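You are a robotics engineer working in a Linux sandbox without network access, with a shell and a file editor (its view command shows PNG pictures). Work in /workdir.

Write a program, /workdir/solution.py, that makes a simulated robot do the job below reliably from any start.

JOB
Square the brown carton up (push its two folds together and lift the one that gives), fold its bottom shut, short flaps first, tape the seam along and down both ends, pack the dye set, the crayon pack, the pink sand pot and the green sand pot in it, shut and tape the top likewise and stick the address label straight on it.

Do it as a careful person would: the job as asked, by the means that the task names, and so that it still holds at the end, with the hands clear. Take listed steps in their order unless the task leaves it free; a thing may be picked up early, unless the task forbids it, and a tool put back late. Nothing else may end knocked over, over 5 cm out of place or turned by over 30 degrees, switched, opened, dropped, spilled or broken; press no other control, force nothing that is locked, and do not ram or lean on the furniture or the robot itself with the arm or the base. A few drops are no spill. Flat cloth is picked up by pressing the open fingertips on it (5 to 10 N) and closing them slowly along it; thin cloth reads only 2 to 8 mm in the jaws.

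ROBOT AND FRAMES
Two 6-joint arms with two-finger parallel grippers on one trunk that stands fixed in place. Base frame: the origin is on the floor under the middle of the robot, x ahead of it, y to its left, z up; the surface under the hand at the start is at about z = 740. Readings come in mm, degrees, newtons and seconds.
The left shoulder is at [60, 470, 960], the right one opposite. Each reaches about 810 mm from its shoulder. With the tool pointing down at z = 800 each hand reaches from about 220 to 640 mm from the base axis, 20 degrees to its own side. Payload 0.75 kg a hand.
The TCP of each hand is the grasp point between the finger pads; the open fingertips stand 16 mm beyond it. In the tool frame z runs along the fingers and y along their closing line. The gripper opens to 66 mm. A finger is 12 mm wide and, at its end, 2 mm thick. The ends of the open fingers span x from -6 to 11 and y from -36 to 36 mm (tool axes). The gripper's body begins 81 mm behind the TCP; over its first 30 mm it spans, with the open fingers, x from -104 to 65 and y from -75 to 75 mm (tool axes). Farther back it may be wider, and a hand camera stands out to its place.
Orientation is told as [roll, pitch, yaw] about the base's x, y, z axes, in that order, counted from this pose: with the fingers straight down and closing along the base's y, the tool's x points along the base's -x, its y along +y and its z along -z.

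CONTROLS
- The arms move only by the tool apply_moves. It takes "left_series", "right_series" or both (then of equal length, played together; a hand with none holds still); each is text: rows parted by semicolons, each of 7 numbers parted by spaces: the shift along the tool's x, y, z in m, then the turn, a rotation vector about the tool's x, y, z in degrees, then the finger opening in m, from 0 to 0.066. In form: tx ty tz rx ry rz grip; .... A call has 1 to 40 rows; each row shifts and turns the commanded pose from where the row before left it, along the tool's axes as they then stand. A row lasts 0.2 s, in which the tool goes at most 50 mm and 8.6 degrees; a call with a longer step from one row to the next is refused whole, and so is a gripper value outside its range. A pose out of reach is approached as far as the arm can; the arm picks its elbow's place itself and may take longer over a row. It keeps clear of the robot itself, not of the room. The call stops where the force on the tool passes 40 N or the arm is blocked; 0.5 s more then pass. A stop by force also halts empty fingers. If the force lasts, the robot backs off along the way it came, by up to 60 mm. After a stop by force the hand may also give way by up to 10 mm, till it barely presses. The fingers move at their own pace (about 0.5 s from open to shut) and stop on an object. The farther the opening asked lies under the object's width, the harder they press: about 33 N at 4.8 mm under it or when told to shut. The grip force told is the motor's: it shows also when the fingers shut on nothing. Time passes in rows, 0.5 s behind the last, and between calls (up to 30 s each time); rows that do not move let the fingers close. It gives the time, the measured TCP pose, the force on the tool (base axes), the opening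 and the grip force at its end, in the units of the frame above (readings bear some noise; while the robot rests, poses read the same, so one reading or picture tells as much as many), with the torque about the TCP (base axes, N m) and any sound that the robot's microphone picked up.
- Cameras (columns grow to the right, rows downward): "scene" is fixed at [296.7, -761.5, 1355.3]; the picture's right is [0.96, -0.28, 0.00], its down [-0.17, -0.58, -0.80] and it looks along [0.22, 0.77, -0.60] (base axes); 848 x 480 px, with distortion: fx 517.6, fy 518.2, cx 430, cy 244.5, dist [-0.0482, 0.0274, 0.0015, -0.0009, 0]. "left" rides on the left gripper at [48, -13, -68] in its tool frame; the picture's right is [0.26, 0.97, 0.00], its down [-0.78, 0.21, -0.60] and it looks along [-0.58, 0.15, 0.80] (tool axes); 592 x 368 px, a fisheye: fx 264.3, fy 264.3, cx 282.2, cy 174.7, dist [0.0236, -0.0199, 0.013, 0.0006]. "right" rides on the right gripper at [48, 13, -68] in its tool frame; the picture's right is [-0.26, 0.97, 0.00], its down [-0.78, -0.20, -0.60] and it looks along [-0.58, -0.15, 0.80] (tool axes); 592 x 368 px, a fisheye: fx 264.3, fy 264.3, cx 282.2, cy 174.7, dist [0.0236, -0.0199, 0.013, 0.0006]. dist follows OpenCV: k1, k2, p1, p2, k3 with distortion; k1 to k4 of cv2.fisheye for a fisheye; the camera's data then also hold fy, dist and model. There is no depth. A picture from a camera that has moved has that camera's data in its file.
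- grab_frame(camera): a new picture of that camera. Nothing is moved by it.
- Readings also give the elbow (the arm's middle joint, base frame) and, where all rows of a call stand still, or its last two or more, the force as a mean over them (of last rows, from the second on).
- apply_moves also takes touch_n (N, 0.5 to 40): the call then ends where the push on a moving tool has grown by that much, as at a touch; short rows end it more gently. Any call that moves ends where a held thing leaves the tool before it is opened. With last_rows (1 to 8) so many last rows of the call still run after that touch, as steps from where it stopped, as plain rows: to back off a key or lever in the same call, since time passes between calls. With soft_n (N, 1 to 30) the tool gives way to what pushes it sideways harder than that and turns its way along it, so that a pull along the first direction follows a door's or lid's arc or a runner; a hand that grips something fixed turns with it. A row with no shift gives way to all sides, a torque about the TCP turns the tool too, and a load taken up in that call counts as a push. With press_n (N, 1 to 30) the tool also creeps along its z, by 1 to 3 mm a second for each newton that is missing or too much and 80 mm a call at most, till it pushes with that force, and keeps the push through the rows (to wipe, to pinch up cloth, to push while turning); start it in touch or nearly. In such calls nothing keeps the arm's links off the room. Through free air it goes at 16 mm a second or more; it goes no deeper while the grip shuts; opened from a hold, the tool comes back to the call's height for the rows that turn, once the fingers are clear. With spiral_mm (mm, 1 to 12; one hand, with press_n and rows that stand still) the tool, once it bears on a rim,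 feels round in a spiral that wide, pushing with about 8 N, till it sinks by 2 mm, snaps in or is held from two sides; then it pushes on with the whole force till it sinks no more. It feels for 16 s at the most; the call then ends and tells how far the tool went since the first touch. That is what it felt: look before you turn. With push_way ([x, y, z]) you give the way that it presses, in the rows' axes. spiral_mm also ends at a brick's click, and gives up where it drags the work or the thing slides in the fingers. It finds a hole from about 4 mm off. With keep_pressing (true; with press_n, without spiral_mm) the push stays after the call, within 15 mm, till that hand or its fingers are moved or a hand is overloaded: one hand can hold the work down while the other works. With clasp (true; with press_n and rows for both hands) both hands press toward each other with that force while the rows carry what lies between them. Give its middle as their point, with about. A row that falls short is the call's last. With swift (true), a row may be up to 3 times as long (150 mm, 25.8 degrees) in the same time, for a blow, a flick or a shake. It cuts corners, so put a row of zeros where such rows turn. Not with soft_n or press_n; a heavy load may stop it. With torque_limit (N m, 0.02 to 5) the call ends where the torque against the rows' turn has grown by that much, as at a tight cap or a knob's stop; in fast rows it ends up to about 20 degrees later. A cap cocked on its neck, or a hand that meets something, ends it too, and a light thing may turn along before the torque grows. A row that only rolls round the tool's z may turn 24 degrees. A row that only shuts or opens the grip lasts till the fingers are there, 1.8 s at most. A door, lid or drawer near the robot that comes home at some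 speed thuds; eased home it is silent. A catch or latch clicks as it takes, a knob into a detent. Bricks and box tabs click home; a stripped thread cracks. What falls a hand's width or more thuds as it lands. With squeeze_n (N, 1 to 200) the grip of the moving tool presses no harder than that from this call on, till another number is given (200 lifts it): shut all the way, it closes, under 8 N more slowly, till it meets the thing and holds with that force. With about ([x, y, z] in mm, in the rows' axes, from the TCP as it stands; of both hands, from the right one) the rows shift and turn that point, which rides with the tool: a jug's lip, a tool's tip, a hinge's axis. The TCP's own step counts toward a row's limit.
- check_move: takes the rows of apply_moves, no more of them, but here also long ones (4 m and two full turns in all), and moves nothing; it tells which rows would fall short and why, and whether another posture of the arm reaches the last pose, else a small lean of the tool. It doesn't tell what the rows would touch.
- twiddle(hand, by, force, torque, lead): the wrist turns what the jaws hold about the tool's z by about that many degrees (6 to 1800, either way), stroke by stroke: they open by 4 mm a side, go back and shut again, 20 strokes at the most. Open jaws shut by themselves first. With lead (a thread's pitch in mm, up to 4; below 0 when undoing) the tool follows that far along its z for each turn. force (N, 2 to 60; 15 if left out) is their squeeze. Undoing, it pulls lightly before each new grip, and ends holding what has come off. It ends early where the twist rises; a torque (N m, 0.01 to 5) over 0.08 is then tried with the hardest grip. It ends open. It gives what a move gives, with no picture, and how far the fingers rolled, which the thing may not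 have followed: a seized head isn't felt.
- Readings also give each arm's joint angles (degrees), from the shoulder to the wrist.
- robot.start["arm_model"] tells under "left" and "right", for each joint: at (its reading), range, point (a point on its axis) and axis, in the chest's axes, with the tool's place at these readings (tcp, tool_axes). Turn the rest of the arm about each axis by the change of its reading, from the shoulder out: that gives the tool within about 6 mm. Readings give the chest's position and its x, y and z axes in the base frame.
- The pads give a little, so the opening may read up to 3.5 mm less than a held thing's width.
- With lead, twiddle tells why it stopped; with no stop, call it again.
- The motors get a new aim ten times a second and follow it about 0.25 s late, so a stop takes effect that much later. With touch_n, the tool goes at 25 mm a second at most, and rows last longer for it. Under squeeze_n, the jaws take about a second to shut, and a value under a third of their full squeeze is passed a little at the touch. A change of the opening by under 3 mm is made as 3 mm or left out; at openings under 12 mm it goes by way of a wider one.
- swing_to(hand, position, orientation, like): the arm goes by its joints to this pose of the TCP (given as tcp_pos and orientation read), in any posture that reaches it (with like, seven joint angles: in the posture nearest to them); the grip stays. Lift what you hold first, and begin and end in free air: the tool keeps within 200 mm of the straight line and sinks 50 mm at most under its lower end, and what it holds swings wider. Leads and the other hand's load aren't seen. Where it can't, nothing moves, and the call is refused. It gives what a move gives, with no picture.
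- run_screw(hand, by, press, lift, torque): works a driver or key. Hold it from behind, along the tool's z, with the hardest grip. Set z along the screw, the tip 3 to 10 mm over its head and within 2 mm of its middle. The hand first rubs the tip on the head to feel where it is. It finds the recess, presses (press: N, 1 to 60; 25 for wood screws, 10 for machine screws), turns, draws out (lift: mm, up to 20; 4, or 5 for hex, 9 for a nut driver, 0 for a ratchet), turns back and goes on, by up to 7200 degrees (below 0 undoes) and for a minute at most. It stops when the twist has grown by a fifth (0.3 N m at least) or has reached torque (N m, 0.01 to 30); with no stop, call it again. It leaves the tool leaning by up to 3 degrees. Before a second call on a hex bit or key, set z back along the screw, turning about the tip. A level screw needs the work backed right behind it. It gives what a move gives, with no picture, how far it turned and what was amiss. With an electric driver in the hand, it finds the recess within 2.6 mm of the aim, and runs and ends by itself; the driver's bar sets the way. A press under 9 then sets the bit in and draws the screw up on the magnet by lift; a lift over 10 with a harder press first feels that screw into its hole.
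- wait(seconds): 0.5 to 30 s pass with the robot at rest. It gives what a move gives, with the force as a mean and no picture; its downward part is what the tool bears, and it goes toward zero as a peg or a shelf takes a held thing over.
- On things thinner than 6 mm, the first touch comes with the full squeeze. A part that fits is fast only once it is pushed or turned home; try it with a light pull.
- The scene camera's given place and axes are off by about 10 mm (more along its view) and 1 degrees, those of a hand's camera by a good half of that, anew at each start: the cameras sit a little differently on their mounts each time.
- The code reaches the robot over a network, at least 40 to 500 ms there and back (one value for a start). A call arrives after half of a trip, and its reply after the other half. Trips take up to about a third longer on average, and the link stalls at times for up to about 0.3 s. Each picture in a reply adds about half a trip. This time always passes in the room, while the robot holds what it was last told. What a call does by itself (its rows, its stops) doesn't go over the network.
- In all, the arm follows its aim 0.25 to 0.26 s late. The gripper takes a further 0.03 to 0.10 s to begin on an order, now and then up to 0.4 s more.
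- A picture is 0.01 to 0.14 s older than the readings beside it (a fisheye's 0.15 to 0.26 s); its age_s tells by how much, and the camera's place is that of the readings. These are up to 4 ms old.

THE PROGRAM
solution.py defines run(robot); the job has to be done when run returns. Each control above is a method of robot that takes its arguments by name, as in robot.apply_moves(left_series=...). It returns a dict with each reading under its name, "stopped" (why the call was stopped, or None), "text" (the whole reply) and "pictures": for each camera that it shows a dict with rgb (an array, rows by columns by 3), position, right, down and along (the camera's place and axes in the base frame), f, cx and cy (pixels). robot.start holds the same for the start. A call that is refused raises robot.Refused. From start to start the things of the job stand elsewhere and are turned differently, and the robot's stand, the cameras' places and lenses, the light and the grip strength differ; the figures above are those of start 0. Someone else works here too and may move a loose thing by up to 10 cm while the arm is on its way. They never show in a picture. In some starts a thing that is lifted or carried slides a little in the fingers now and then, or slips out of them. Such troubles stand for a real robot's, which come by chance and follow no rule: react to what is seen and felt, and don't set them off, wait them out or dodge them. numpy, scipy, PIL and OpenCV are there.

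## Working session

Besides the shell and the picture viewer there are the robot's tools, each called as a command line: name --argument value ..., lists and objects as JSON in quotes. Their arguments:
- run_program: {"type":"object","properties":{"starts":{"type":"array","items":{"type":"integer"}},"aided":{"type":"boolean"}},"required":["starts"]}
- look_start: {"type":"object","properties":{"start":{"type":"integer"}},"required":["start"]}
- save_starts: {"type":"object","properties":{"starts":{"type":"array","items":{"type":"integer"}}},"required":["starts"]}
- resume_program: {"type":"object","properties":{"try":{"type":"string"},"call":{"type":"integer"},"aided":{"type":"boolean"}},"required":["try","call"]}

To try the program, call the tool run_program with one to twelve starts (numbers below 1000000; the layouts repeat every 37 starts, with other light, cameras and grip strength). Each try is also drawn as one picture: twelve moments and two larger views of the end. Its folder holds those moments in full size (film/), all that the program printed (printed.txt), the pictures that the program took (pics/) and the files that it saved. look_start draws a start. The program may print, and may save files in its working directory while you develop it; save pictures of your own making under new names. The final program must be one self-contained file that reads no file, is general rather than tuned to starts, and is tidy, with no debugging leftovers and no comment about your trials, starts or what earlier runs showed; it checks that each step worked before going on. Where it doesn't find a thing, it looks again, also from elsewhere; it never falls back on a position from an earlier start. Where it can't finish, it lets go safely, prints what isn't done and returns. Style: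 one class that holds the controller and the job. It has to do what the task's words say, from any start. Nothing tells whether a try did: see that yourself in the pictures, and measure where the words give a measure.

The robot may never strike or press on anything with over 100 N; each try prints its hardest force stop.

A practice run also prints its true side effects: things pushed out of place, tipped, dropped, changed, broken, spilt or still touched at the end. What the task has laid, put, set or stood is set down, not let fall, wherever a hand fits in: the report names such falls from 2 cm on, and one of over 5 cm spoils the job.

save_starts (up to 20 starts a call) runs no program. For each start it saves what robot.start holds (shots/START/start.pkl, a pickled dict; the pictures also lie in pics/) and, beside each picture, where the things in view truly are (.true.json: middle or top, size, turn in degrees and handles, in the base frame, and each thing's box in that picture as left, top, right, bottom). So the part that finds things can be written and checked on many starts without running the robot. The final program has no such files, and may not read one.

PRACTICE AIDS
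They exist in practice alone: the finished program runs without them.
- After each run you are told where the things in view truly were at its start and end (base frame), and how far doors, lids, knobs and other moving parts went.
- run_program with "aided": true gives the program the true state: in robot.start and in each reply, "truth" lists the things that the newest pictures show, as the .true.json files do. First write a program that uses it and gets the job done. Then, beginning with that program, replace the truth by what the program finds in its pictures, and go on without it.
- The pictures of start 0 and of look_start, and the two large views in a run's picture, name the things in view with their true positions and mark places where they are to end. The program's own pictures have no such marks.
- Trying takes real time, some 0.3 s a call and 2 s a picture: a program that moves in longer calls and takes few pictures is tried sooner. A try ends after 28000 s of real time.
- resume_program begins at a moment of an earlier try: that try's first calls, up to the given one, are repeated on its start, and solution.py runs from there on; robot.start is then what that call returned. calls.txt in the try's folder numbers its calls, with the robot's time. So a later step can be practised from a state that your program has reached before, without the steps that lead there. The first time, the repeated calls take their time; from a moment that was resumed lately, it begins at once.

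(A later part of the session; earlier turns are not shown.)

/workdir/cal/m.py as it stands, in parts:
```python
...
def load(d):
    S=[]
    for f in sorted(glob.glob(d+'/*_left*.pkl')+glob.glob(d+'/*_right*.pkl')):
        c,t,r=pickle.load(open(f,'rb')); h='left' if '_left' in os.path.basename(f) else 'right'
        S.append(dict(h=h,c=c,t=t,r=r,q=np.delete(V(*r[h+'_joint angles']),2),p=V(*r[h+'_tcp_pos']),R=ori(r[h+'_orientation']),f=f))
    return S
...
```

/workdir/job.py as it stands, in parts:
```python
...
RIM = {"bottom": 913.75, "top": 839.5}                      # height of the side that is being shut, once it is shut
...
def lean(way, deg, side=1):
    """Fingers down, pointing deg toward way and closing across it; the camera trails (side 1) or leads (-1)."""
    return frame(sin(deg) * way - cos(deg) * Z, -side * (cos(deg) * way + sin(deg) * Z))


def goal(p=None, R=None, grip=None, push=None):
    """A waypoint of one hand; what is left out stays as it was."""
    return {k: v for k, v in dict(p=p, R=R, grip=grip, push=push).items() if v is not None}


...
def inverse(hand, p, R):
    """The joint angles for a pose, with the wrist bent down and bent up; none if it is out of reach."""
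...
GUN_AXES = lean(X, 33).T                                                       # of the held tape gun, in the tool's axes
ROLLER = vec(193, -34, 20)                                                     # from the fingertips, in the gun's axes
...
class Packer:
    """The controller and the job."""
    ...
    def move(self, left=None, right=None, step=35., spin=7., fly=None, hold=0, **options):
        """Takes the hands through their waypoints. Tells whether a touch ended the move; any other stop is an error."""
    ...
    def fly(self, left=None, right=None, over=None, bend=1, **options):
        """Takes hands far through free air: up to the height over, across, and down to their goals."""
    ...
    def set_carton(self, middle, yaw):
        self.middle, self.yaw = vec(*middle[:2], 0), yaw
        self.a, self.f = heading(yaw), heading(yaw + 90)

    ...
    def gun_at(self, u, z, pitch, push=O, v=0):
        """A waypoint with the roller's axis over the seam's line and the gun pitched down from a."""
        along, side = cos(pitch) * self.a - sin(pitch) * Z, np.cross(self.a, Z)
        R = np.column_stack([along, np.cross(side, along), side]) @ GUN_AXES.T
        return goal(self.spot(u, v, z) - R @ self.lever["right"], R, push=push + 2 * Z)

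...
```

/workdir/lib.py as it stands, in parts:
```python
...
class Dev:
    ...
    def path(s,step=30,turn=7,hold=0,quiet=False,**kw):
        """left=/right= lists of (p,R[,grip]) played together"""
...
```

```bash
cd /workdir; cat src/g_carton.py src/h_tape.py
```

```text
    # ------------------------------------------------------------------ the carton

    def set_carton(self, middle, yaw):
        self.middle, self.yaw = vec(*middle[:2], 0), yaw
        self.a, self.f = heading(yaw), heading(yaw + 90)

    def spot(self, u, v, z):
        return self.middle + u * self.a + v * self.f + z * Z

    def square_up(self):
        """Pushes the two folds together, lifts the right one and holds the walls upright till their creases have set."""
        a, near, far = self.a, self.spot(-110, 0, TABLE), self.spot(260, 0, TABLE)
        self.fly(goal(near - 10 * a + 55 * Z, lean(a, 30), 66), goal(far + 12 * a + 55 * Z, lean(-a, 42), 66), over=880)
        self.move(goal(near - 8 * a + 16 * Z), goal(far + 10 * a + 18 * Z), step=12)
        self.settle(*HANDS, tolerance=2.5)
        self.move(goal(near - 7 * a + Z), goal(far + 9 * a + 2 * Z), step=4)
        near[2], far[2] = self.pose("left")[0][2], self.pose("right")[0][2]
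        self.check(max(near[2], far[2]) < TABLE + 9, "the fingers aren't on the table beside the folds")
        self.state["right"]["way"] = np.zeros(6)
        self.move([goal(near - 4 * a, push=-10 * Z), goal(push=8 * a - 10 * Z), goal(push=14 * a - 10 * Z)],
                  [goal(far + Z / 2), goal(push=-10 * a), goal(push=-20 * a)], step=4)

        def fold(angle, **more):
            return goal(far + 150 * ((cos(angle) - 1) * a + sin(angle) * Z) - 3 * a - 7 * Z, **more)

        self.go("right", fold(12), step=4)
        self.move([goal(push=12 * a - 10 * Z), goal(push=8 * a - 8 * Z)], [fold(20, push=-13 * a), fold(30, push=-8 * a)], step=8)
        self.move(goal(push=6 * a - 3 * Z), [fold(40, push=-6 * a - 2 * Z), fold(50, push=-5 * a - 2 * Z)], step=10)
        self.go("left", goal(near + 2 * a + 11 * Z, lean(a, 52), push=4 * a), spin=4)
        self.move(goal(near - 6 * a + 11 * Z), [fold(t) for t in np.linspace(58, 95, 5)], step=12)
        self.call("wait", seconds=10)
        self.go("right", *[fold(t, push=O) for t in np.linspace(87, 30, 6)], goal(fold(30)["p"] + 30 * a), step=15)
        self.move([goal(near - 20 * a + 40 * Z, push=O), goal(near - 50 * a + 200 * Z, lean(a, 30))],
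                  [goal(), goal(fold(30)["p"] + 50 * a + 150 * Z)])

    def stand_up(self, middle, yaw):
        """Takes the open carton by its back bottom flap and stands it, bottom up, with its back wall where that will stay."""
        a, f, height = self.a, self.f, 5 + 150 * sin(self.slant)
        edge = self.spot(150 * cos(self.slant) - 50, -124, TABLE + height)

        def pitched(deg, swing=0):
            return turn(swing * Z) @ frame(cos(deg) * f - sin(deg) * Z, a) @ turn(-26 * Y)

        self.fly(right=goal(edge + 7 * f + 80 * Z, pitched(35), 66), over=edge[2] + 110)
        self.go("right", goal(edge + 7 * f + 14 * Z), goal(edge + 28 * f), step=14)
        start = edge + 34 * f + 26 * Z
        self.go("right", goal(start, grip=0), step=8, hold=2)
        self.check(1 < self.opening("right") < 8, "the flap of the open carton isn't in the fingers")
        swing = yaw - self.yaw
        self.set_carton(middle, yaw)
        end, path = self.spot(-50, WIDE - 2, 0), []
        for t in np.linspace(.13, 1, 6):
            tip = 90 * t ** .7
            p = start + (end - start) * t
            p[2] = TABLE + 222 * sin(tip) + (start[2] - TABLE) * cos(tip) + 4
            path.append(goal(p, pitched(35 + 55 * t, swing * t)))
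        self.go("right", *path, goal(end + 960 * Z), step=15, spin=4)
        self.go("right", goal(grip=40), hold=1)
        self.go("right", goal(self.spot(10, WIDE - 2, 1018), lean(-self.a, 38)))

    def pinch(self, hand, u, v, rim, tilt, grip=50):
        """Holds a standing long flap, leaning to the hand's own side."""
        R = lean(self.a if hand == "left" else -self.a, tilt)
        p = self.spot(u, v * (WIDE - 2), rim + 45)
        self.fly(**{hand: goal(p + 60 * Z, R, grip)}, over=rim + 105)
        self.go(hand, goal(p), step=20)
        self.go(hand, goal(grip=0), hold=1)
        self.check(1 < self.opening(hand) < 8, "a long flap isn't in the fingers")

    def unpinch(self, hand):
        self.go(hand, goal(grip=40, push=O), hold=1)
        self.go(hand, goal(self.want(hand) + 55 * Z))

    def on_flap(self, end, rim, angle, along=44, off=5, push=0):
        """A waypoint off the outside of the short flap at the left (-1) or right end, folded by an angle."""
        outside = cos(angle) * end * self.a + sin(angle) * Z
        p = self.spot(end * (110 - along * sin(angle)), 30, rim - 7 + along * cos(angle))
        return goal(p + off * outside, push=-push * outside)

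    def lock_square(self, shift):
        """Carries the slanting walls against two fingers, which square them, and folds the first flap between the long ones."""
        rim = RIM["bottom"]
        self.pinch("right", 20, 1, rim, 30, 32)
        self.set_carton(self.middle - shift * self.a, self.yaw)
        self.fly(goal(self.on_flap(-1, rim, 0, 105, 36)["p"], lean(self.a, 50), 48), over=rim + 105)
        self.go("left", self.on_flap(-1, rim, 0, 58, 30), step=20)
        self.move(self.on_flap(-1, rim, 0, 58, 10), goal(self.want("right") - shift * self.a), step=8)
        self.go("left", *[self.on_flap(-1, rim, t, 58 - t / 8) for t in (0, 25, 50, 75, 95)], step=8)
        self.call("wait", seconds=4)
        self.go("left", self.on_flap(-1, rim, 55, 52, 12), self.on_flap(-1, rim, 10, 110), step=20)

    def fold_short(self, hand, rim):
        """Folds the short flap on the hand's side well past level and holds it there till its crease has set."""
        end = -1 if hand == "left" else 1
        R = lean(self.f, 10)
        self.fly(**{hand: goal(self.on_flap(end, rim, 0, 105, 36)["p"], R, 0)}, over=rim + 105)
        self.go(hand, self.on_flap(end, rim, 0, 58, 36), step=20)
        self.go(hand, *[self.on_flap(end, rim, t, max(44, 58 - t / 7), push=t / 30) for t in (0, 25, 55, 85, 115, 140, 158)], step=8)
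        self.call("wait", seconds=9)
        self.check(self.lack(hand) < 12, "a short flap doesn't fold")
        self.go(hand, self.on_flap(end, rim, 130), self.on_flap(end, rim, 100), self.on_flap(end, rim, 60, 50, 15),
                self.on_flap(end, rim, 20, 110), step=20)

    def fold_long(self, rim):
        """Folds both long flaps, each against the other hand's hold, and leaves the left hand pressing across the seam."""
        a, f = self.a, self.f
        sweep = ((0, 54, 3), (22, 50, 5), (38, 36, 3), (45, 18, 1), (46, 3, 0))
        self.pinch("right", -15, -1, rim, 38)
        self.go("right", goal(push=2 * f - 6 * Z))
        back = self.spot(-80, 77, rim - 2)
        self.fly(goal(back + 35 * f + 105 * Z, lean(a, 48), 0), over=rim + 105)
        self.go("left", goal(back + 32 * f + 55 * Z), step=20)
        self.go("left", *[goal(back - d * f + z * Z, push=-n * f - (5 - n) * Z) for d, z, n in sweep], step=8)
        self.wait_for(lambda: self.lack("left") < 20, 9)
        self.check(self.lack("left") < 20, "the back flap doesn't fold")
        self.go("left", goal(back - 40 * f + 2 * Z, lean(a, 24)), goal(push=-18 * Z))
        self.unpinch("right")
        front = self.spot(-15, -77, rim - 2)
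        self.go("right", goal(front - 35 * f + 98 * Z, grip=0), goal(front - 30 * f + 55 * Z), step=20)
        self.move([goal(push=-18 * Z - .6 * n * f) for _, _, n in sweep],
                  [goal(front + d * f + z * Z, push=n * f - (5 - n) * Z) for d, z, n in sweep], step=8)
        self.go("right", goal(push=-10 * Z))
        self.call("wait", seconds=6)
        self.check(self.lack("right") < 20, "the front flap doesn't fold")
        self.go("right", goal(self.want("right") + 60 * Z, push=O), goal(self.spot(60, -150, rim + 150)))
        self.go("left", goal(self.want("left") + 65 * Z, push=O), step=15)

    def hold_shut(self, rim):
        """Presses both long flaps down with the left hand's open fingers, one on each side of the seam."""
        p = self.spot(-80, 0, rim)
        self.fly(goal(p + 68 * Z, lean(self.a, 24), 66), over=rim + 60)
        self.settle("left")
        self.go("left", goal(p + 2 * Z, push=-8 * Z), goal(push=-16 * Z), step=10)
        self.check(abs(self.pose("left")[0][2] - rim) < 12, "the long flaps aren't down")

    def shut(self, side):
        """Folds one side of the carton shut, short flaps first."""
        rim = RIM[side]
        self.pinch("left", -70, 1, rim, 45)
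        if self.opening("right") < 8:
            self.unpinch("right")
        self.fold_short("right", rim)
        self.pinch("right", 62, 1, rim, 38)
        self.unpinch("left")
        self.fold_short("left", rim)
        self.unpinch("right")
        self.fold_long(rim)

    # ------------------------------------------------------------------ the tape

    def take_gun(self):
        """Takes the tape gun by its handle so that the butt rests against the hand."""
        gun = self.find("tape gun")
        along = heading(gun["yaw"])
        p = gun["p"] - 42 * along - 17 * np.cross(Z, along) + 6 * Z
        self.fly(right=goal(p + 70 * Z, lean(along, 28), 50), over=900)
        self.settle("right")
        self.go("right", goal(p), step=15)
        self.go("right", goal(grip=0), hold=1)
        self.check(17 < self.opening("right") < 27, "the tape gun isn't in the fingers")
        self.lever["right"] = GUN_AXES @ ROLLER
        self.go("right", goal(p + 150 * Z, push=3 * Z), step=15)

    def put_gun(self):
        """Lays the tape gun where it lay at first."""
        along = heading(self.gun_home["yaw"])
        p = self.gun_home["p"] - 52 * along - 17 * np.cross(Z, along) + 6 * Z
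        self.fly(right=goal(p + 200 * Z, lean(along, 33)), bend=0, step=25, spin=5)
        self.go("right", goal(p + 40 * Z, lean(along, 31)), step=20)
        self.go("right", goal(p + Z, lean(along, 29), push=O), step=6)
        self.go("right", goal(grip=50), hold=1)
        self.lever["right"] = O
        self.go("right", goal(p + 110 * Z))

    def gun_at(self, u, z, pitch, push=O, v=0):
        """A waypoint with the roller's axis over the seam's line and the gun pitched down from a."""
        along, side = cos(pitch) * self.a - sin(pitch) * Z, np.cross(self.a, Z)
        R = np.column_stack([along, np.cross(side, along), side]) @ GUN_AXES.T
        return goal(self.spot(u, v, z) - R @ self.lever["right"], R, push=push + 2 * Z)

    def dab(self, u, z, pitch, way):
        """Presses the roller on harder and harder till the tape is heard to take. Gives how far in it was aimed."""
        self.heard = ""
        for depth in range(0, 17, 2):
            self.go("right", self.gun_at(u + depth * way @ self.a, z + depth * way[2], pitch, min(depth, 4) * way), step=4)
            if "rip" in self.heard:
                break
        self.check("rip" in self.heard, "the tape doesn't take")
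        return depth

    def top_pitch(self, u, rim):
        """The gun's pitch on the top: clear of the left hand, but with the wrist well bent."""
        for pitch in range(104 if u > 50 else 116, 90, -2):
            q = self.solve("right", *map(self.gun_at(u, rim + 12, pitch).get, "pR"), bend=1)
            if q is not None and q[4] > 24 and -110 < q[3] < 0:
                break
        return pitch

    def tape_half(self, rim):
        """Tapes the right end wall and the seam from there past its middle, while the left hand holds the carton."""
        at, pitch = self.gun_at, self.top_pitch(103, rim)
        self.fly(right=at(220, rim + 50, 125), bend=0, step=25, spin=5)
        self.fly(right=at(180, rim - 10, 158), bend=-1, spin=5)
        self.move(goal(push=3 * self.a - 16 * Z), [at(160, rim - 28, 158), at(138, rim - 30, 158)], step=12)
        self.settle("right")
        self.dab(128, rim - 30, 158, -self.a)
        self.move(goal(push=-16 * Z), [at(150, rim - 25, 158), at(152, rim + 30, 150)], step=12)
        self.fly(right=at(130, rim + 42, pitch), spin=5)
        self.go("right", at(103, rim + 36, pitch), at(103, rim + 22, pitch), step=8)
        self.settle("right")
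        height = rim + 14 - self.dab(103, rim + 14, pitch, -Z)
        for u in (72, 42, 12, -18):
            self.heard, pitch = "", self.top_pitch(u, rim)
            self.go("right", at(u, height, pitch, -4 * Z, 3), step=6)
            self.check("rip" in self.heard, "the tape doesn't run")
        self.heard = ""
        self.go("right", at(-16, rim + 45, pitch), step=10)
        self.fly(right=at(-10, rim + 60, 148), bend=-1, spin=5)
        self.fly(right=at(150, rim + 100, 125), bend=0, spin=5)
        self.check("snap" in self.heard, "the tape isn't cut")

    def spin_carton(self, rim, by):
        """Turns the carton clockwise where it stands, in strokes with two opposite corners between the open fingers."""
        def both(yaw, side, off, z, push=0):
            corner = LONG * heading(yaw) + side * WIDE * heading(yaw + 90)
            out = heading(yaw + side * 45)
            return [goal(self.middle + k * (corner + (off - 25) * out) + z * Z, turn(18 * out) @ lean(-k * out, 22), 66, -push * k * out)
                    for k in (-1, 1)]

        end, path = self.yaw - by, []
        while self.yaw > end + .5:
            top, side = max((wrap(self.yaw + 35 * k + 112, 180) - 112, k) for k in (-1, 1))
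            first = top - 35 * side
            last = first - min(self.yaw - end, top + 136)
            if not path:
                self.fly(*both(first, side, 25, rim + 35), over=rim + 35)
            path = [both(yaw - 35 * side, side, 30, rim + 35) for yaw in (-100, -70, -45) if path and yaw < top]
            path += [both(first, side, 20, rim + 25), both(first, side, 18, rim - 28), both(first, side, 0, rim - 28, 4)]
            path += [both(yaw, side, 0, rim - 28, 4) for yaw in np.linspace(first, last, 7)[1:]]
            path += [both(last, side, 18, rim - 28), both(last, side, 22, rim + 30)]
            self.move(*map(list, zip(*path)), step=14, spin=4)
            self.set_carton(self.middle, self.yaw + last - first)
        self.set_carton(self.middle, wrap(self.yaw + 90, 180) - 90)

    def tape(self, side):
        """Tapes the seam and both ends in two overlapping strips."""
        rim = RIM[side]
        for half in (0, 1):
            self.find_carton(side)
            by = self.yaw - self.station[1] + 180 * half
            if by > 8:
                self.spin_carton(rim, by)
                self.find_carton(side)
            self.hold_shut(rim)
            self.take_gun()
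            self.tape_half(rim)
            self.put_gun()
            self.go("left", goal(self.want("left") + 60 * Z, push=O), step=15)
```

```bash
cd /workdir; cat src/i_pack.py src/j_job.py dev.py solution.py dry.py build.sh lg
```

```text
    # ------------------------------------------------------------------ the goods and the label

    def turn_over(self, middle):
        """Clasps the carton by its end walls, rolls it over in the air and sets it on its taped bottom at middle."""
        start, end = 850, RIM["bottom"] + TABLE - 850

        def both(off, z, tilt, roll, push=0):
            ways = self.a, -self.a
            return [goal(self.middle - (LONG + off) * w + z * Z,
                         turn(tilt * np.cross(Z, w)) @ turn(roll * self.a) @ frame(w, Z), 66, push * w) for w in ways]

        self.fly(*both(45, 900, 35, 0), over=960)
        self.move(*map(list, zip(both(15, start, 24, 0))), step=15)
        self.settle(*HANDS, tolerance=2.5)
        self.move(*map(list, zip(both(2, start, 24, 0, 2), both(2, start, 24, 0, 9))), step=5)
        self.move(*map(list, zip(both(2, start + 30, 16, 0, 9), both(2, 925, 0, 0, 9))), step=10, spin=3)
        self.check(max(map(self.lack, HANDS)) < 20, "the carton isn't between the hands")
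        self.move(*map(list, zip(*[both(2, 925, 0, roll, 9) for roll in range(30, 181, 30)])), spin=5)
        self.set_carton(middle, self.yaw)
        self.move(*map(list, zip(both(2, 925, 0, 180, 9), both(2, end + 50, 10, 180, 9), both(2, end + 12, 22, 180, 9))), step=12, spin=3)
        self.move(*map(list, zip(both(2, end - 1, 24, 180, 9), both(2, end - 1, 24, 180, 3), both(25, end + 3, 24, 180))), step=5)
        self.move(*both(60, 930, 40, 180))

    def grasp(self, hand, name, way, tilt, shift=0):
        """Takes a thing by its upper sides, leaning toward way, shift ahead of its middle. Gives the fingertips' height over its base."""
        thing = self.things[name]
        height = thing["dims"][2] - (19 if "pot" in name else 15)
        p = thing["p"] + shift * way + height * Z
        self.fly(**{hand: goal(p + 65 * Z, lean(way, tilt), 66)}, over=870)
        self.settle(hand)
        self.go(hand, goal(p), step=12)
        self.go(hand, goal(grip=thing["dims"][1] - 7), hold=2)
        self.go(hand, goal(p + 50 * Z), step=12)
        self.check(self.holds(hand, name), f"the {name} isn't in the fingers")
        return height

    def holds(self, hand, name):
        return self.opening(hand) > GOODS[name][1] - 5.5

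    def pack(self):
        """Packs the goods about the carton's middle, clear of the short flaps' sweep: the boxes below, the pots on the dye set."""
        for name, u, v, base, way, tilt, shift in (("crayon pack", 42, 16, TABLE + 10, 1, 30, 28), ("dye set", -11, 13, TABLE + 6, 1, 27, 28),
                                                   ("pink sand pot", -7, 41, TABLE + 37, 1, 12, 0), ("green sand pot", -7, -17, TABLE + 37, -1, 12, 0)):
            thing = self.things[name] = self.find(name)
            reach = thing["p"] - MIRROR["left"] * SHOULDER
            pick = bearing(reach) if "pot" in name else thing["yaw"] + 180 * (heading(thing["yaw"]) @ reach < 0)
            height = self.grasp("left", name, heading(pick), tilt, shift)
            p = self.spot(u, v + shift, base + height)
            R = turn(-u / 4 * self.f) @ lean(way * self.f, tilt)
            self.fly(goal(vec(*p[:2], 943), R), over=943)
            self.settle("left")
            self.go("left", goal(p + 40 * Z), step=20)
            self.go("left", goal(p), step=8, hold=1)
            self.go("left", goal(grip=62), hold=1)
            self.go("left", goal(vec(*p[:2], 930)), step=20)

    def shove(self, distance):
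        """Pushes the packed carton along its seam with the left hand's open fingers."""
        p = self.spot(-LONG - 5, 0, 800)
        self.fly(goal(p - 25 * self.a + 125 * Z, lean(self.a, 28), 66), over=930)
        self.go("left", goal(p - 20 * self.a), step=20)
        self.go("left", goal(p), goal(p + distance * self.a, push=2 * self.a), step=8)
        self.go("left", goal(p + (distance - 25) * self.a, push=O), goal(p + (distance - 30) * self.a + 130 * Z), step=20)
        self.set_carton(self.middle + distance * self.a, self.yaw)

    def check(self, good, trouble):
        if not good:
            raise RuntimeError(trouble)
"""dev wrapper round job.Packer: logging, truth, states"""
import sys,os,pickle,time,traceback,subprocess
sys.path.insert(0,'/workdir')
from job import *
import job
np.set_printoptions(precision=1,suppress=True,linewidth=200)
DRY=bool(os.environ.get('DRY'))
CAL9={'left':vec(1.11,.45,-.46,-2.86,-1.78,.58,2.4,3.07,-.39,.43,-.1,-.06),'right':vec(.39,.48,-.6,-1.98,-.66,2.39,9.97,1.57,-7.78,.44,-.07,.1)}
def cloud(h,st):
    p,R,e,w=forward(h,st['q']); P=np.vstack([fingers(st['grip']),BODY])@R.T+p
    return P,np.vstack([np.linspace(p-130*R[:,2],w,4),np.linspace(w,e,10)])
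class D(Packer):
    verbose=1
    def __init__(s,robot,state=None):
        if not DRY: sys.stdout=open('log.txt','w',buffering=1)
        s.n=0; s.T={}; s.last=''
        Packer.__init__(s,robot); s.note(robot.start)
        if state: s.__dict__.update(pickle.load(open(f'/workdir/st/{state}.pkl','rb'))); s.__dict__.pop('verbose',0)
    def note(s,r):
        for t in r.get('truth',[]):
            n=t['name']
            if n=='sand pot':
                old=[k for k in s.T if k.startswith('sand pot')]; near=sorted((size(vec(*s.T[k]['centre'])-t['centre']),k) for k in old)
                n=near[0][1] if near and (near[0][0]<30 or len(old)>1) else 'sand pot %d'%len(old)
            s.T[n]=t
    def where(s):
        return next((f'{x.name}:{x.lineno}' for x in traceback.extract_stack()[::-1] if x.name not in('where','call','move','go','fly','plan','check','settle','show','raised','wrapper')),'')
    def plan(s,paths,*a,**k):
        S=Packer.plan(s,paths,*a,**k)
        if DRY:
            w=set(); n=len(next(iter(S.values())))
            for i in range(n):
                C={h:cloud(h,S[h][i] if h in S else s.state[h]) for h in HANDS}; d=lambda A,B:np.linalg.norm(A[:,None]-B[None],axis=2).min()
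                g=min(d(C['left'][0],C['right'][0])-8,d(C['left'][0],C['right'][1])-40,d(C['left'][1],C['right'][0])-40,d(C['left'][1],C['right'][1])-75)
                if g<15: w.add('HANDS NEAR %d'%(g//10*10))
                for h in S:
                    q=S[h][i]['q']; wr=forward(h,q)[3]
                    if q[2]<BENT-6: w.add(h+' STRETCHED')
                    if spare(q)<2: w.add(h+' LIMIT')
                    if abs(q[4])<10 and not (len(a)>2 and a[2] is not None): w.add(h+' SINGULAR')
                    if gap(C[h][0],[DECK])<15 or (wr[0]<212 and wr[2]<880): w.add(h+' DECK')
                    if C[h][0][20:,2].min()<745: w.add(h+' TABLE')
            if w or os.environ.get('Q'): print('  ',s.where(),n,*sorted(w),*[np.round(S[h][-1]['q']).astype(int) for h in S])
        return S
    def check(s,good,trouble):
        if not DRY: Packer.check(s,good,trouble)
    def call(s,name,**kw):
        r=Packer.call(s,name,**kw); s.n+=1; s.note(r)
        if DRY: return r
        if name=='grab_frame':
            pickle.dump((r['pictures'][kw['camera']],r.get('truth'),{k:v for k,v in s.reply.items() if k not in('pictures','truth')},{k:v for k,v in s.__dict__.items() if k in('error','things','state','middle','yaw','slant','lever','grey')},s.where()),open(f"{s.n:03d}_{kw['camera']}.pkl",'wb'))
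        if name in('apply_moves','wait'):
            if s.verbose or r['stopped']:
                print(f"[{s.n}|{s.reply['time_s']:.0f}] {s.where()}",*[s.show(h) for h in HANDS if h+'_series' in kw],(r['stopped'] or '')[:70]+s.roller(),r.get('heard',''),end=''); c=s.cartons(); print('' if c==s.last else ' | '+c); s.last=c
            x={k:r[k] for k in r if not k.startswith(('left','right','chest','stopped in')) and k not in('stopped','text','time_s','truth','pictures','stops so far','heard')}
            if x and name!='wait': print('     ',str(x)[:160])
        return r
    def show(s,h):
        p,R=s.pose(h); i=lambda v:','.join('%.0f'%x for x in v); return f"{h[0]} {i(p)} e {i(p-s.want(h))} g{s.opening(h):.0f} F{size(s.force(h)):.0f}"
    def cartons(s):
        o=[f"{''.join(w[0] for w in k.split()[2:])}{t['now']:.0f}" for k,t in s.T.items() if k.startswith('brown carton ') and 'now' in t and abs(t['now'])>3.5 and k[13:] not in('back wall','right wall')]
        t=s.T.get('brown carton')
        if not t or 'brown carton back wall' not in s.T: return ''
        return '%.0f,%.0f,%.0f y%.0f t%.0f '%(*(vec(*t['centre'])+s.T['brown carton back wall']['centre'])/2,t['yaw'],t['tilt'])+' '.join(sorted(o))
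    def save(s,name):
        if DRY: return
        pickle.dump({k:v for k,v in s.__dict__.items() if k not in('robot','views')},open(f'/workdir/st/{name}.pkl','wb')); print('SAVED',name,'call',s.n,os.getcwd())
    def pic(s,cam): return s.call('grab_frame',camera=cam)['pictures'][cam]
    def tlying(s):
        if DRY and hasattr(s,'a'): s.slant=45; return
        t=s.T['brown carton']; s.set_carton(t['centre'],t['yaw']); s.slant=s.T.get('brown carton left wall',{}).get('now',0)
    def tstanding(s,force=False):
        if DRY and not force: return
        t=s.T['brown carton']; b=vec(*s.T['brown carton back wall']['centre']); yaw=s.yaw+wrap(t['yaw']-s.yaw,180); s.slant=s.T['brown carton left wall']['now']
        s.set_carton(b-76.75*heading(yaw+90) if s.slant<80 else (b+t['centre'])/2,yaw)
    def find(s,name):
        t=s.T[{'tape gun':'red tape gun','pink sand pot':'sand pot 0','green sand pot':'sand pot 1','label':'address label'}.get(name,name)]
        b=block(vec(*t['centre'][:2],TABLE),t['yaw'],GOODS.get(name,(307,125,58)))
        if name=='tape gun' and not hasattr(s,'gun_home'): s.gun_home=b
        return b
    def find_carton(s,shape): s.tstanding()
    def roller(s):
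        if DRY or 'red tape gun' not in s.T or not s.lever['right'].any(): return ''
        G,R=s.gunpose(GUN_AXES); r=G+R@vec(141,-50,0); p,T=s.pose('right'); t=s.T['brown carton']; a=heading(s.yaw+wrap(t['yaw']-s.yaw,180))
        d=r-(vec(*t['centre'])+s.T['brown carton back wall']['centre'])/2-49.75*Z
        return ' roller %.0f,%.0f,%.0f RO %.0f,%.0f,%.0f'%(d@a,d@np.cross(Z,a),d[2],*GUN_AXES.T@T.T@(r-p))
    def gunpose(s,Rtg):
        from scipy.optimize import least_squares
        t=s.T['red tape gun']; G=vec(*t['centre']); hd=vec(*t['handles'][0])-G; R0=s.pose('right')[1]@Rtg
        def f(x):
            R=turn(x)@R0; return np.r_[R@vec(-93.4,-17,0)-hd,np.degrees(np.arccos(np.clip(R[2,2],-1,1)))-t['tilt'],np.hypot(*R[:2,0])*wrap(bearing(R[:,0])-t['yaw'])]
        return G,turn(least_squares(f,np.zeros(3)+.01).x)@R0
def guard(f,robot):
    if DRY: return f(robot)
    try: f(robot)
    except Exception as e:
        print('FAIL',repr(e),[f"{x.name}:{x.lineno}" for x in traceback.extract_tb(e.__traceback__)][1:6]); robot.grab_frame(camera='scene')
import sys; sys.path.insert(0,'/workdir')
from dev import *
def job(robot):
    s=D(robot,'shut'); s.station=vec(375,-30,0),-82; s.tstanding(True)
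    if 'red tape gun' not in s.T:
        import json; s.note({'truth':[t for c in('scene','right') for t in json.load(open(f'/workdir/shots/9/pics/000_{c}.true.json'))['things'] if 'gun' in t['name']]})
    s.go('left',goal(s.want('left')+65*Z,push=O))
    s.tape("bottom"); s.pic('scene'); s.save('taped')
    s.find_carton('bottom'); s.turn_over(vec(368,20,0)); s.pic('scene'); s.find_carton('top'); s.save('turned')
    s.fly(right=goal(vec(380,-300,980),lean(-s.a,20)),over=980)
    s.pack(); s.pic('left'); s.pic('scene'); s.shove(50); s.find_carton('top'); s.save('packed')
    s.shut('top'); s.save('topshut'); s.tape('top'); s.pic('scene'); s.save('toptaped')
def run(robot): guard(job,robot)
"""kinematic dry run of solution.py: python3 dry.py [start|state]"""
import sys,pickle,json,runpy,os
os.environ['DRY']='1'; sys.path.insert(0,'/workdir'); os.system('bash /workdir/build.sh')
from job import *
from lib import rpy,ori
class Mock:
    class Refused(Exception): pass
    def __init__(s,arg):
        s.shot=pickle.load(open('/workdir/shots/9/start.pkl','rb'))
        if arg.isdigit():
            s.shot=pickle.load(open(f'/workdir/shots/{arg}/start.pkl','rb')); s.start=dict(s.shot); T=[]
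            for c in ('scene','left','right'): T+=json.load(open(f'/workdir/shots/{arg}/pics/000_{c}.true.json'))['things']
            s.start['truth']=T
        else:
            d=pickle.load(open(f'/workdir/st/{arg}.pkl','rb')); s.start=d.get('r') or d['reply']; s.start['truth']=list(d['T'].values())
        s.r=dict(s.start); s.r['stopped']=None; s.r.pop('truth'); s.r.pop('heard',None)
        s.P={h:(vec(*s.r[h+'_tcp_pos']),ori(s.r[h+'_orientation'])) for h in HANDS}
        if not arg.isdigit(): s.P=dict(d.get('cmd') or d['aim'])
        s.Q={h:np.delete(vec(*s.r[h+'_joint angles']),2) for h in HANDS}
    def apply_moves(s,**kw):
        s.r=dict(s.r); n=0
        for h in HANDS:
            if h+'_series' in kw:
                p,R=s.P[h]; rows=kw[h+'_series'].split(';'); n=len(rows)
                for row in rows:
                    v=vec(*map(float,row.split())); p=p+R@v[:3]*1000; R=R@turn(v[3:6]); q=Packer.follow(None,h,p+TIP*R[:,2],R,s.Q[h])
                    if q is None: print('DRY: aim out of reach',h,p,file=sys.stderr)
                    else: s.Q[h]=q
                s.P[h]=(p,R); s.r[h+'_tcp_pos']=list(p); s.r[h+'_orientation']=list(rpy(R)); s.r[h+'_joint angles']=list(np.insert(s.Q[h],2,0))
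        s.r['time_s']+=n*.2+.8; s.r['stopped']=None
        return s.r
    def swing_to(s,hand,position,orientation,like):
        s.P[hand]=(vec(*position),ori(orientation)); return s.apply_moves(**{hand+'_series':'0 0 0 0 0 0 0'})
    def wait(s,seconds): s.r['time_s']+=seconds; return s.r
    def grab_frame(s,camera): return {'pictures':{camera:s.shot['pictures'][camera]}}
os.makedirs('/tmp/dry',exist_ok=True); os.chdir('/tmp/dry')
m=Mock(sys.argv[1] if len(sys.argv)>1 else '9'); t0=m.r['time_s']
try: runpy.run_path("/workdir/solution.py")["run"](m)
except RuntimeError as e:
    import traceback; print("FAIL",e,[f"{x.name}:{x.lineno}" for x in traceback.extract_tb(e.__traceback__)][1:5])
print('dry ok, time',m.r['time_s']-t0,file=sys.stderr)
#!/bin/bash
cat /workdir/src/*.py > /workdir/job.py
#!/bin/bash
cat $(bash /workdir/last.sh)/log.txt
```

```bash
cd /workdir; bash lg | tail -40; ls runs | tail -5; cat > /tmp/t.py <<'E'
import sys; sys.path.insert(0,'/workdir')
from dev import *
import pickle
class R: start=pickle.load(open('/workdir/shots/9/start.pkl','rb'))
s=Packer(R); s.lever['right']=GUN_AXES@ROLLER
for M,yaw in(((360,-18),-82),((375,-30),-79),((375,-30),-86),((445,-30),-82)):
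    s.set_carton(M,yaw); print(M,yaw)
    for rim in RIM.values():
        for u,z,p in((220,50,125),(180,-10,158),(128,-30,158),(152,30,150),(130,42,104),(103,14,104),(-18,14,110),(-10,60,148),(150,100,125)):
            g=s.gun_at(u,rim+z,p); print('  ',u,z,p,np.round(g['p']),[np.round(q).astype(int) for q in inverse('right',g['p'],g['R'])])
E
DRY=1 python3 /tmp/t.py | head -60
```

```text
[83|210] job:7 l 348,47,982 e 1,1,2 g66 F4   | 366,-22,864 y-68 t90 bbf53 fbf53 lbf95 lw87 rbf95
[84|210] spin_carton:629 l 348,46,984 e 1,-0,3 g66 F4 r 238,-128,1065 e -0,-0,1 g0 F4  
[85|214] spin_carton:629 l 251,54,946 e -1,0,-3 g66 F2 r 481,-100,948 e -1,-2,-1 g66 F11  
[86|218] spin_carton:634 l 275,76,944 e 0,-1,1 g66 F3 r 458,-122,944 e 0,-0,0 g66 F3   | 360,-18,864 y-82 t90 bbf53 fbf53 lbf95 lw87 rbf94
[87|219] hold_shut:524 l 276,77,974 e 1,-1,-0 g66 F3  
[88|222] hold_shut:524 l 352,60,983 e 2,-1,1 g66 F5  
[89|223] hold_shut:525 l 348,62,979 e -1,1,-3 g66 F2  
[90|224] hold_shut:525 l 350,59,986 e 0,-1,4 g66 F4  
[91|226] hold_shut:525 l 350,62,978 e 0,1,-3 g66 F2  
[92|228] hold_shut:526 l 350,63,916 e 1,2,0 g64 F29   | 362,-18,864 y-82 t90 bbf90 fbf90 lbf95 lw87 rbf94
[93|229] take_gun:549 r 459,-122,948 e 1,-0,4 g66 F3  
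[94|234] take_gun:549 r 406,-520,815 e 0,0,-1 g50 F2  
[95|236] take_gun:551 r 406,-519,744 e 0,1,-2 g50 F4  
[96|238] take_gun:552 r 407,-520,744 e 2,0,-2 g22 F4   | 362,-18,864 y-82 t90 bbf90 fbf90 lbf95 lw88 rbf94
[97|241] take_gun:555 r 408,-520,896 e 2,-0,0 g22 F9  roller 525,159,-18 RO 181,-28,14 
[98|250] tape_half:595 r 416,-286,1139 e -1,2,-2 g22 F9  roller 291,38,37 RO 185,-38,17 
[99|254] tape_half:595 r 428,-369,1101 e -2,2,-1 g22 F5  roller 217,-4,55 RO 189,-36,20 
[100|263] tape_half:596 r 194,-236,922 e 1,-1,-1 g22 F2  roller 198,-11,22 RO 183,-32,14  | 362,-18,864 y-82 t90 bbf90 fbf90 lbf95 lw87 rbf94
[101|266] tape_half:596 r 222,-292,859 e -128,97,-3 g22 F9 stopped in row 15 (right hand): the force on the tool passed its limit roller 196,-12,11 RO 184,-24,17  | 362,-18,864 y-82 t90 bbf90 fbf89 lbf95 lw88 rbf94
FAIL RuntimeError('an arm was stopped: stopped in row 15 (right hand): the force on the tool passed its limit at 48 N (the readings are from after the stop); the commanded pose is now the measured one') ['job:8', 'tape:649', 'tape_half:596', 'fly:383', 'move:332']
069_start9
070_start9
071_start9
072_start9
073_start9
(360, -18) -82
   220 50 125 [ 430. -370. 1102.] [array([  2, -30, 129,  53,  30, 159]), array([   2,  -30,  129, -127,  -30,  -21])]
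   180 -10 158 [ 432. -383.  945.] [array([-13,   3, 150, 120,  63,  95]), array([-13,   3, 150, -60, -63, -85])]
   128 -30 158 [ 424. -332.  925.] [array([  1,   7, 153, 138,  63,  85]), array([  1,   7, 153, -42, -63, -95])]
   152 30 150 [ 427. -348. 1011.] [array([ -1, -16, 147, 115,  42, 110]), array([ -1, -16, 147, -65, -42, -70])]
   130 42 104 [ 409. -223. 1135.] [array([  48,  -19,  111,  -42,   41, -112]), array([ 48, -19, 111, 138, -41,  68])]
   103 14 104 [ 405. -196. 1107.] [array([  52,  -15,  113,  -50,   40, -101]), array([ 52, -15, 113, 130, -40,  79])]
   -18 14 110 [ 391.  -94. 1097.] [array([ 63,  -1, 102, -56,  45, -85]), array([ 63,  -1, 102, 124, -45,  95])]
   -10 60 148 [ 404. -185. 1047.] [array([  42,  -14,  136, -161,   15,   45]), array([  42,  -14,  136,   19,  -15, -135])]
   150 100 125 [ 420. -301. 1152.] [array([  22,  -29,  120,   13,   27, -154]), array([  22,  -29,  120, -167,  -27,   26])]
   220 50 125 [ 430. -370. 1028.] [array([  2, -24, 141,  84,  23, 124]), array([  2, -24, 141, -96, -23, -56])]
   180 -10 158 [ 432. -383.  870.] [array([-13,  23, 149, 127,  74,  77]), array([ -13,   23,  149,  -53,  -74, -103])]
   128 -30 158 [ 424. -332.  850.] [array([  1,  29, 151, 142,  78,  72]), array([   1,   29,  151,  -38,  -78, -108])]
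   152 30 150 [ 427. -348.  937.] [array([ -1,   0, 152, 132,  54,  86]), array([ -1,   0, 152, -48, -54, -94])]
   130 42 104 [ 409. -223. 1061.] [array([ 48, -16, 124, -57,  32, -93]), array([ 48, -16, 124, 123, -32,  87])]
   103 14 104 [ 405. -196. 1033.] [array([ 52, -11, 124, -67,  32, -80]), array([ 52, -11, 124, 113, -32, 100])]
   -18 14 110 [ 391.  -94. 1023.] [array([ 63,   3, 111, -70,  38, -66]), array([ 63,   3, 111, 110, -38, 114])]
   -10 60 148 [ 404. -185.  973.] [array([  42,   -3,  142, -171,   33,   56]), array([  42,   -3,  142,    9,  -33, -124])]
   150 100 125 [ 420. -301. 1078.] [array([  22,  -27,  133,   27,   13, -170]), array([  22,  -27,  133, -153,  -13,   10])]
(375, -30) -79
   220 50 125 [ 463. -378. 1102.] [array([ -2, -22, 124,  60,  35, 148]), array([  -2,  -22,  124, -120,  -35,  -32])]
   180 -10 158 [ 466. -391.  945.] [array([-14,   9, 141, 114,  63,  99]), array([-14,   9, 141, -66, -63, -81])]
   128 -30 158 [ 456. -340.  925.] [array([ -3,  11, 145, 129,  62,  90]), array([ -3,  11, 145, -51, -62, -90])]
   152 30 150 [ 459. -356. 1011.] [array([ -5,  -9, 139, 109,  46, 112]), array([ -5,  -9, 139, -71, -46, -68])]
   130 42 104 [ 435. -232. 1135.] [array([  41,  -17,  110,  -32,   35, -125]), array([ 41, -17, 110, 148, -35,  55])]
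   103 14 104 [ 429. -206. 1107.] [array([  46,  -14,  113,  -42,   33, -112]), array([ 46, -14, 113, 138, -33,  68])]
   -18 14 110 [ 410. -105. 1097.] [array([ 58,  -2, 103, -53,  38, -91]), array([ 58,  -2, 103, 127, -38,  89])]
   -10 60 148 [ 427. -195. 1047.] [array([ 34, -12, 133, 160,  15,  80]), array([  34,  -12,  133,  -20,  -15, -100])]
   150 100 125 [ 450. -309. 1152.] [array([  15,  -24,  116,   31,   29, -176]), array([  15,  -24,  116, -149,  -29,    4])]
   220 50 125 [ 463. -378. 1028.] [array([ -2, -16, 134,  85,  30, 119]), array([ -2, -16, 134, -95, -30, -61])]
   180 -10 158 [ 466. -391.  870.] [array([-14,  25, 140, 120,  71,  84]), array([-14,  25, 140, -60, -71, -96])]
   128 -30 158 [ 456. -340.  850.] [array([ -3,  29, 143, 134,  73,  77]), array([  -3,   29,  143,  -46,  -73, -103])]
   152 30 150 [ 459. -356.  937.] [array([ -5,   5, 144, 123,  55,  91]), array([ -5,   5, 144, -57, -55, -89])]
   130 42 104 [ 435. -232. 1061.] [array([  41,  -15,  122,  -49,   24, -105]), array([ 41, -15, 122, 131, -24,  75])]
   103 14 104 [ 429. -206. 1033.] [array([ 46, -10, 123, -64,  24, -87]), array([ 46, -10, 123, 116, -24,  93])]
   -18 14 110 [ 410. -105. 1023.] [array([ 58,   2, 113, -70,  31, -69]), array([ 58,   2, 113, 110, -31, 111])]
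   -10 60 148 [ 427. -195.  973.] [array([ 34,  -1, 140, 170,  32,  69]), array([  34,   -1,  140,  -10,  -32, -111])]
   150 100 125 [ 450. -309. 1078.] [array([ 15, -22, 128,  55,  18, 159]), array([  15,  -22,  128, -125,  -18,  -21])]
(375, -30) -86
   220 50 125 [ 420. -386. 1102.] [array([  1, -33, 132,  48,  28, 164]), array([   1,  -33,  132, -132,  -28,  -16])]
   180 -10 158 [ 421. -399.  945.] [array([-15,   1, 153, 122,  63,  93]), array([-15,   1, 153, -58, -63, -87])]
   128 -30 158 [ 417. -348.  925.] [array([  0,   5, 156, 141,  63,  83]), array([  0,   5, 156, -39, -63, -97])]
   152 30 150 [ 418. -364. 1011.] [array([ -3, -20, 150, 117,  39, 109]), array([ -3, -20, 150, -63, -39, -71])]
   130 42 104 [ 410. -238. 1135.] [array([  48,  -19,  112,  -45,   44, -108]), array([ 48, -19, 112, 135, -44,  72])]
   103 14 104 [ 408. -211. 1107.] [array([ 52, -15, 114, -52,  43, -97]), array([ 52, -15, 114, 128, -43,  83])]
   -18 14 110 [ 401. -108. 1097.] [array([ 62,  -1, 101, -57,  47, -82]), array([ 62,  -1, 101, 123, -47,  98])]
   -10 60 148 [ 407. -200. 1047.] [array([  42,  -15,  137, -147,   17,   33]), array([  42,  -15,  137,   33,  -17, -147])]
   150 100 125 [ 415. -316. 1152.] [array([  22,  -32,  121,    4,   27, -145]), array([  22,  -32,  121, -176,  -27,   35])]
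   220 50 125 [ 420. -386. 1028.] [array([  1, -28, 143,  82,  21, 128]), array([  1, -28, 143, -98, -21, -52])]
   180 -10 158 [ 421. -399.  870.] [array([-15,  23, 153, 129,  75,  75]), array([ -15,   23,  153,  -51,  -75, -105])]
   128 -30 158 [ 417. -348.  850.] [array([  0,  29, 154, 146,  80,  70]), array([   0,   29,  154,  -34,  -80, -110])]
   152 30 150 [ 418. -364.  937.] [array([ -3,  -2, 155, 135,  53,  84]), array([ -3,  -2, 155, -45, -53, -96])]
   130 42 104 [ 410. -238. 1061.] [array([ 48, -17, 124, -59,  35, -89]), array([ 48, -17, 124, 121, -35,  91])]
   103 14 104 [ 408. -211. 1033.] [array([ 52, -11, 125, -67,  36, -77]), array([ 52, -11, 125, 113, -36, 103])]
   -18 14 110 [ 401. -108. 1023.] [array([ 62,   3, 111, -70,  41, -64]), array([ 62,   3, 111, 110, -41, 116])]
   -10 60 148 [ 407. -200.  973.] [array([  42,   -4,  143, -163,   34,   51]), array([  42,   -4,  143,   17,  -34, -129])]
   150 100 125 [ 415. -316. 1078.] [array([  22,  -30,  134,    9,   12, -150]), array([  22,  -30,  134, -171,  -12,   30])]
(445, -30) -82
   220 50 125 [ 515. -382. 1102.] [array([ -1, -13, 116,  59,  31, 150]), array([  -1,  -13,  116, -121,  -31,  -30])]
   180 -10 158 [ 517. -395.  945.] [array([-11,  14, 132, 118,  59, 102]), array([-11,  14, 132, -62, -59, -78])]Exception ignored on flushing sys.stdout:
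BrokenPipeError: [Errno 32] Broken pipe
```

```bash
cd /workdir; python3 - <<'E'
s=open('src/h_tape.py').read()
s=s.replace('''        self.fly(right=at(220, rim + 50, 125), bend=0, step=25, spin=5)
        self.fly(right=at(180, rim - 10, 158), bend=-1, spin=5)
        self.move(goal(push=3 * self.a - 16 * Z), [at(160, rim - 28, 158), at(138, rim - 30, 158)], step=12)
''','''        self.fly(right=at(205, rim + 45, 152), bend=-1, step=25, spin=5)
        self.move(goal(push=3 * self.a - 16 * Z), [at(165, rim - 26, 158), at(138, rim - 30, 158)], step=14)
''')
s=s.replace('''        self.fly(right=at(-10, rim + 60, 148), bend=-1, spin=5)
        self.fly(right=at(150, rim + 100, 125), bend=0, spin=5)
''','''        self.fly(right=at(-6, rim + 52, 154), bend=-1, spin=5)
        self.fly(right=at(205, rim + 70, 154), bend=-1, spin=5)
''')
s=s.replace("lean(along, 33)), bend=0, step=25, spin=5)","lean(along, 33)), step=25, spin=5)")
open('src/h_tape.py','w').write(s)
E
Q=1 python3 dry.py shut 2>&1 | head -70
```

```text
   job:7 4 [ 52  15  86  11  57 -27]
   spin_carton:628 1 [ 52  15  86  11  57 -27] [ 45 -11 107  35  67 -69]
   spin_carton:628 11 [ 79  22  83 -29  79  60] [  31   44   45   28   91 -130]
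   spin_carton:633 20 [ 74  14  96 -30  65  45] [  30   29   73   29   73 -123]
   hold_shut:524 1 [ 74  12  93 -29  70  43]
   hold_shut:524 9 [ 49  16  85  15  60 -38]
   hold_shut:525 1 [ 49  16  85  15  60 -38]
   hold_shut:525 1 [ 49  16  85  15  60 -38]
   hold_shut:525 1 [ 49  16  85  15  60 -38]
   hold_shut:526 9 [ 49  19  93  17  49 -42]
   take_gun:549 1 [  30   29   73   29   73 -123]
   take_gun:549 23 [-15   5 141  53  15 -75]
   take_gun:551 6 [ -15   20  141  121   14 -145]
   take_gun:552 1 [ -15   20  141  121   14 -145]
   take_gun:555 12 [-15  -9 135  24  30 -44]
   tape_half:595 37 [-18 -12 142 -79 -54 -63]
   tape_half:596 9 [ 49  19  93  17  49 -42] [ -3   8 151 -48 -63 -93]
   tape_half:597 1 [ -3   8 151 -48 -63 -93]
   tape_half:597 1 [ -3   8 151 -48 -63 -93]
   tape_half:597 1 [ -3   8 151 -48 -63 -93]
   dab:578 3 [ -1   8 152 -45 -63 -94]
   dab:578 1 [  0   8 152 -44 -63 -94]
   dab:578 1 [  1   8 152 -43 -63 -94]
   dab:578 1 [  1   8 152 -43 -62 -95]
   dab:578 1 [  2   8 152 -42 -62 -95]
   dab:578 1 [  2   8 152 -42 -62 -95]
   dab:578 1 [  3   8 152 -41 -62 -95]
   dab:578 1 [  3   8 152 -40 -62 -95]
   dab:578 1 [  4   8 152 -40 -62 -95]
   tape_half:599 11 [ 49  19  93  17  49 -42] [ -3 -15 146 -67 -43 -70]
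   tape_half:600 16 [  46  -19  112  -40   40 -114]
   tape_half:601 6 [  51  -15  112  -47   40 -105]
   tape_half:602 1 [  51  -15  112  -47   40 -105]
   dab:578 2 [  51  -15  114  -48   39 -103]
   dab:578 1 [  51  -15  114  -49   39 -102]
   dab:578 1 [  51  -15  114  -49   39 -102]
   dab:578 1 [  51  -15  115  -49   38 -101]
   dab:578 1 [  51  -15  115  -50   38 -101]
   dab:578 1 [  51  -15  115  -50   38 -100]
   dab:578 1 [  51  -15  116  -51   38 -100]
   dab:578 1 [ 51 -15 116 -51  37 -99]
   dab:578 1 [ 51 -15 116 -51  37 -99]
   tape_half:606 6 [ 55 -10 112 -54  40 -95]
   tape_half:606 4 [ 51 -12 120 -59  27 -80]
   tape_half:606 5 [ 55  -9 116 -61  31 -76]
   tape_half:606 5 [ 58  -4 111 -62  34 -73]
   tape_half:609 5 [ 59  -7 105 -52  39 -86]
   tape_half:610 9 [  36  -11  141   -4  -27 -109]
   tape_half:611 8 [-18 -14 140 -82 -55 -57]
   put_gun:561 37 [-18 -18 135  26  36 -46]
   put_gun:562 11 [ -17   10  145  105   14 -129]
   put_gun:563 7 [ -17   19  144  127   16 -151]
   put_gun:564 1 [ -17   19  144  127   16 -151]
   put_gun:566 9 [-17  -4 141  38  21 -60]
   tape:650 4 [ 49  16  86  15  59 -38]
   spin_carton:628 3 [ 49  16  86  15  59 -38] [-17 -17 132  20  40 -39]
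   spin_carton:628 22 [ 74  13  96 -30  66  45] [  30   29   72   28   74 -123]
   spin_carton:633 43 [  37   31   69   24   64 -100] [ 71   2 113 -29  52  29]
   spin_carton:633 71 [  37   22   84   26   59 -104] [ 64   0 115 -28  49  23]
   hold_shut:524 1 [  37   20   80   25   64 -102]
   hold_shut:524 8 [ 49  16  85  15  60 -38]
   hold_shut:525 1 [ 49  16  85  15  60 -38]
   hold_shut:525 1 [ 49  16  85  15  60 -38]
   hold_shut:525 1 [ 49  16  85  15  60 -38]
   hold_shut:526 9 [ 49  19  93  17  49 -42]
   take_gun:549 1 [ 64   0 115 -28  49  23]
   take_gun:549 15 [-15   5 141  53  15 -75]
   take_gun:551 6 [ -15   20  141  121   14 -145]
   take_gun:552 1 [ -15   20  141  121   14 -145]
   take_gun:555 12 [-15  -9 135  24  30 -44]
```

resume_program --try "070_start9" --call 83 --aided true

```text
start 9: the program ran to its end; ended at 263 s after 28 calls; force stops 0; side effects: party carton back bottom is still touched; party carton front bottom is still touched; party gun is still touched; picture: runs/074_start9/film.png
truly, at the start (base frame, mm): brown carton middle [437.0, -64.0, 742.0], turned -93.0 degrees; dye set middle [321.0, 134.0, 756.0], turned 102.0 degrees; brown carton inside top [395.0, -62.0, 818.0], turned -93.0 degrees; crayon pack middle [460.0, 193.0, 751.0], turned 107.0 degrees; sand pot middle [335.0, 304.0, 759.0], turned -78.0 degrees; sand pot middle [422.0, 339.0, 759.0], turned -13.0 degrees; address label middle [611.0, 151.0, 815.0], turned -103.0 degrees; brown carton left bottom flap middle [356.0, -25.0, 748.0], turned to 0.0 degrees (shut 90.0, open 0.0); brown carton front bottom flap middle [351.0, -60.0, 742.0], turned to 0.0 degrees (shut 90.0, open 0.0); brown carton left wall middle [439.0,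 -29.0, 748.0], turned to 2.0 degrees (shut 90.0, open 0.0); brown carton back bottom flap middle [343.0, -209.0, 751.0], turned to 0.0 degrees (shut 90.0, open 0.0); brown carton left top flap middle [521.0, -33.0, 748.0], turned to 0.0 degrees (shut 90.0, open 0.0); brown carton back wall middle [429.0, -214.0, 751.0], turned to 178.0 degrees (shut 90.0, open 0.0); brown carton front top flap middle [523.0, -69.0, 742.0], turned to 0.0 degrees (shut 90.0, open 0.0); brown carton right bottom flap middle [345.0, -245.0, 744.0], turned to -0.0 degrees (shut 90.0, open 0.0); brown carton right wall middle [427.0, -249.0, 744.0], turned to 2.0 degrees (shut 90.0, open 0.0)
truly, at the end (base frame, mm): brown carton middle [285.0, -25.0, 864.0], turned -82.0 degrees; dye set middle [310.0, 157.0, 756.0], turned 87.0 degrees; brown carton inside top [361.0, -15.0, 906.0], turned -82.0 degrees; crayon pack middle [460.0, 193.0, 751.0], turned 107.0 degrees; sand pot middle [335.0, 304.0, 759.0], turned -78.0 degrees; sand pot middle [422.0, 339.0, 759.0], turned -13.0 degrees; address label middle [611.0, 151.0, 815.0], turned -103.0 degrees; brown carton left bottom flap middle [350.0, 55.0, 905.0], turned to 95.1 degrees (shut 90.0, open 0.0); brown carton left wall middle [347.0, 92.0, 864.0], turned to 87.4 degrees (shut 90.0, open 0.0); red tape gun middle [441.0, -278.0, 896.0], turned 74.0 degrees; brown carton front bottom flap middle [323.0, -20.0, 912.0], turned to 90.4 degrees (shut 90.0, open 0.0); brown carton back bottom flap middle [400.0, -17.0, 912.0], turned to 90.4 degrees (shut 90.0, open 0.0); brown carton back wall middle [438.0, -12.0, 864.0], turned to 92.6 degrees (shut 90.0, open 0.0); brown carton left top flap middle [347.0, 93.0, 781.0], turned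 to -0.1 degrees (shut 90.0, open 0.0); brown carton right bottom flap middle [373.0, -91.0, 906.0], turned to 93.9 degrees (shut 90.0, open 0.0); brown carton front top flap middle [285.0, -25.0, 778.0], turned to 0.3 degrees (shut 90.0, open 0.0)
truly, parts that move: brown carton left bottom flap turns from 90 (shut) to 0 (open) degrees: 0 at the start, 0 to 95.1 on the way, 95.1 at the end; brown carton front bottom flap turns from 90 (shut) to 0 (open) degrees: 0 at the start, 0 to 90.4 on the way, 90.4 at the end; brown carton left wall turns from 90 (shut) to 0 (open) degrees: 2 at the start, 2 to 87.4 on the way, 87.4 at the end; brown carton back bottom flap turns from 90 (shut) to 0 (open) degrees: 0 at the start, 0 to 90.5 on the way, 90.4 at the end; brown carton left top flap turns from 90 (shut) to 0 (open) degrees: 0 at the start, -0.2 to 0 on the way, -0.1 at the end; brown carton back wall turns from 90 (shut) to 0 (open) degrees: 178 at the start, 92.6 to 178 on the way, 92.6 at the end; brown carton front top flap turns from 90 (shut) to 0 (open) degrees: 0 at the start, 0 to 1.1 on the way, 0.3 at the end; brown carton right bottom flap turns from 90 (shut) to 0 (open) degrees: -0 at the start, -0 to 95.1 on the way, 93.9 at the end
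```

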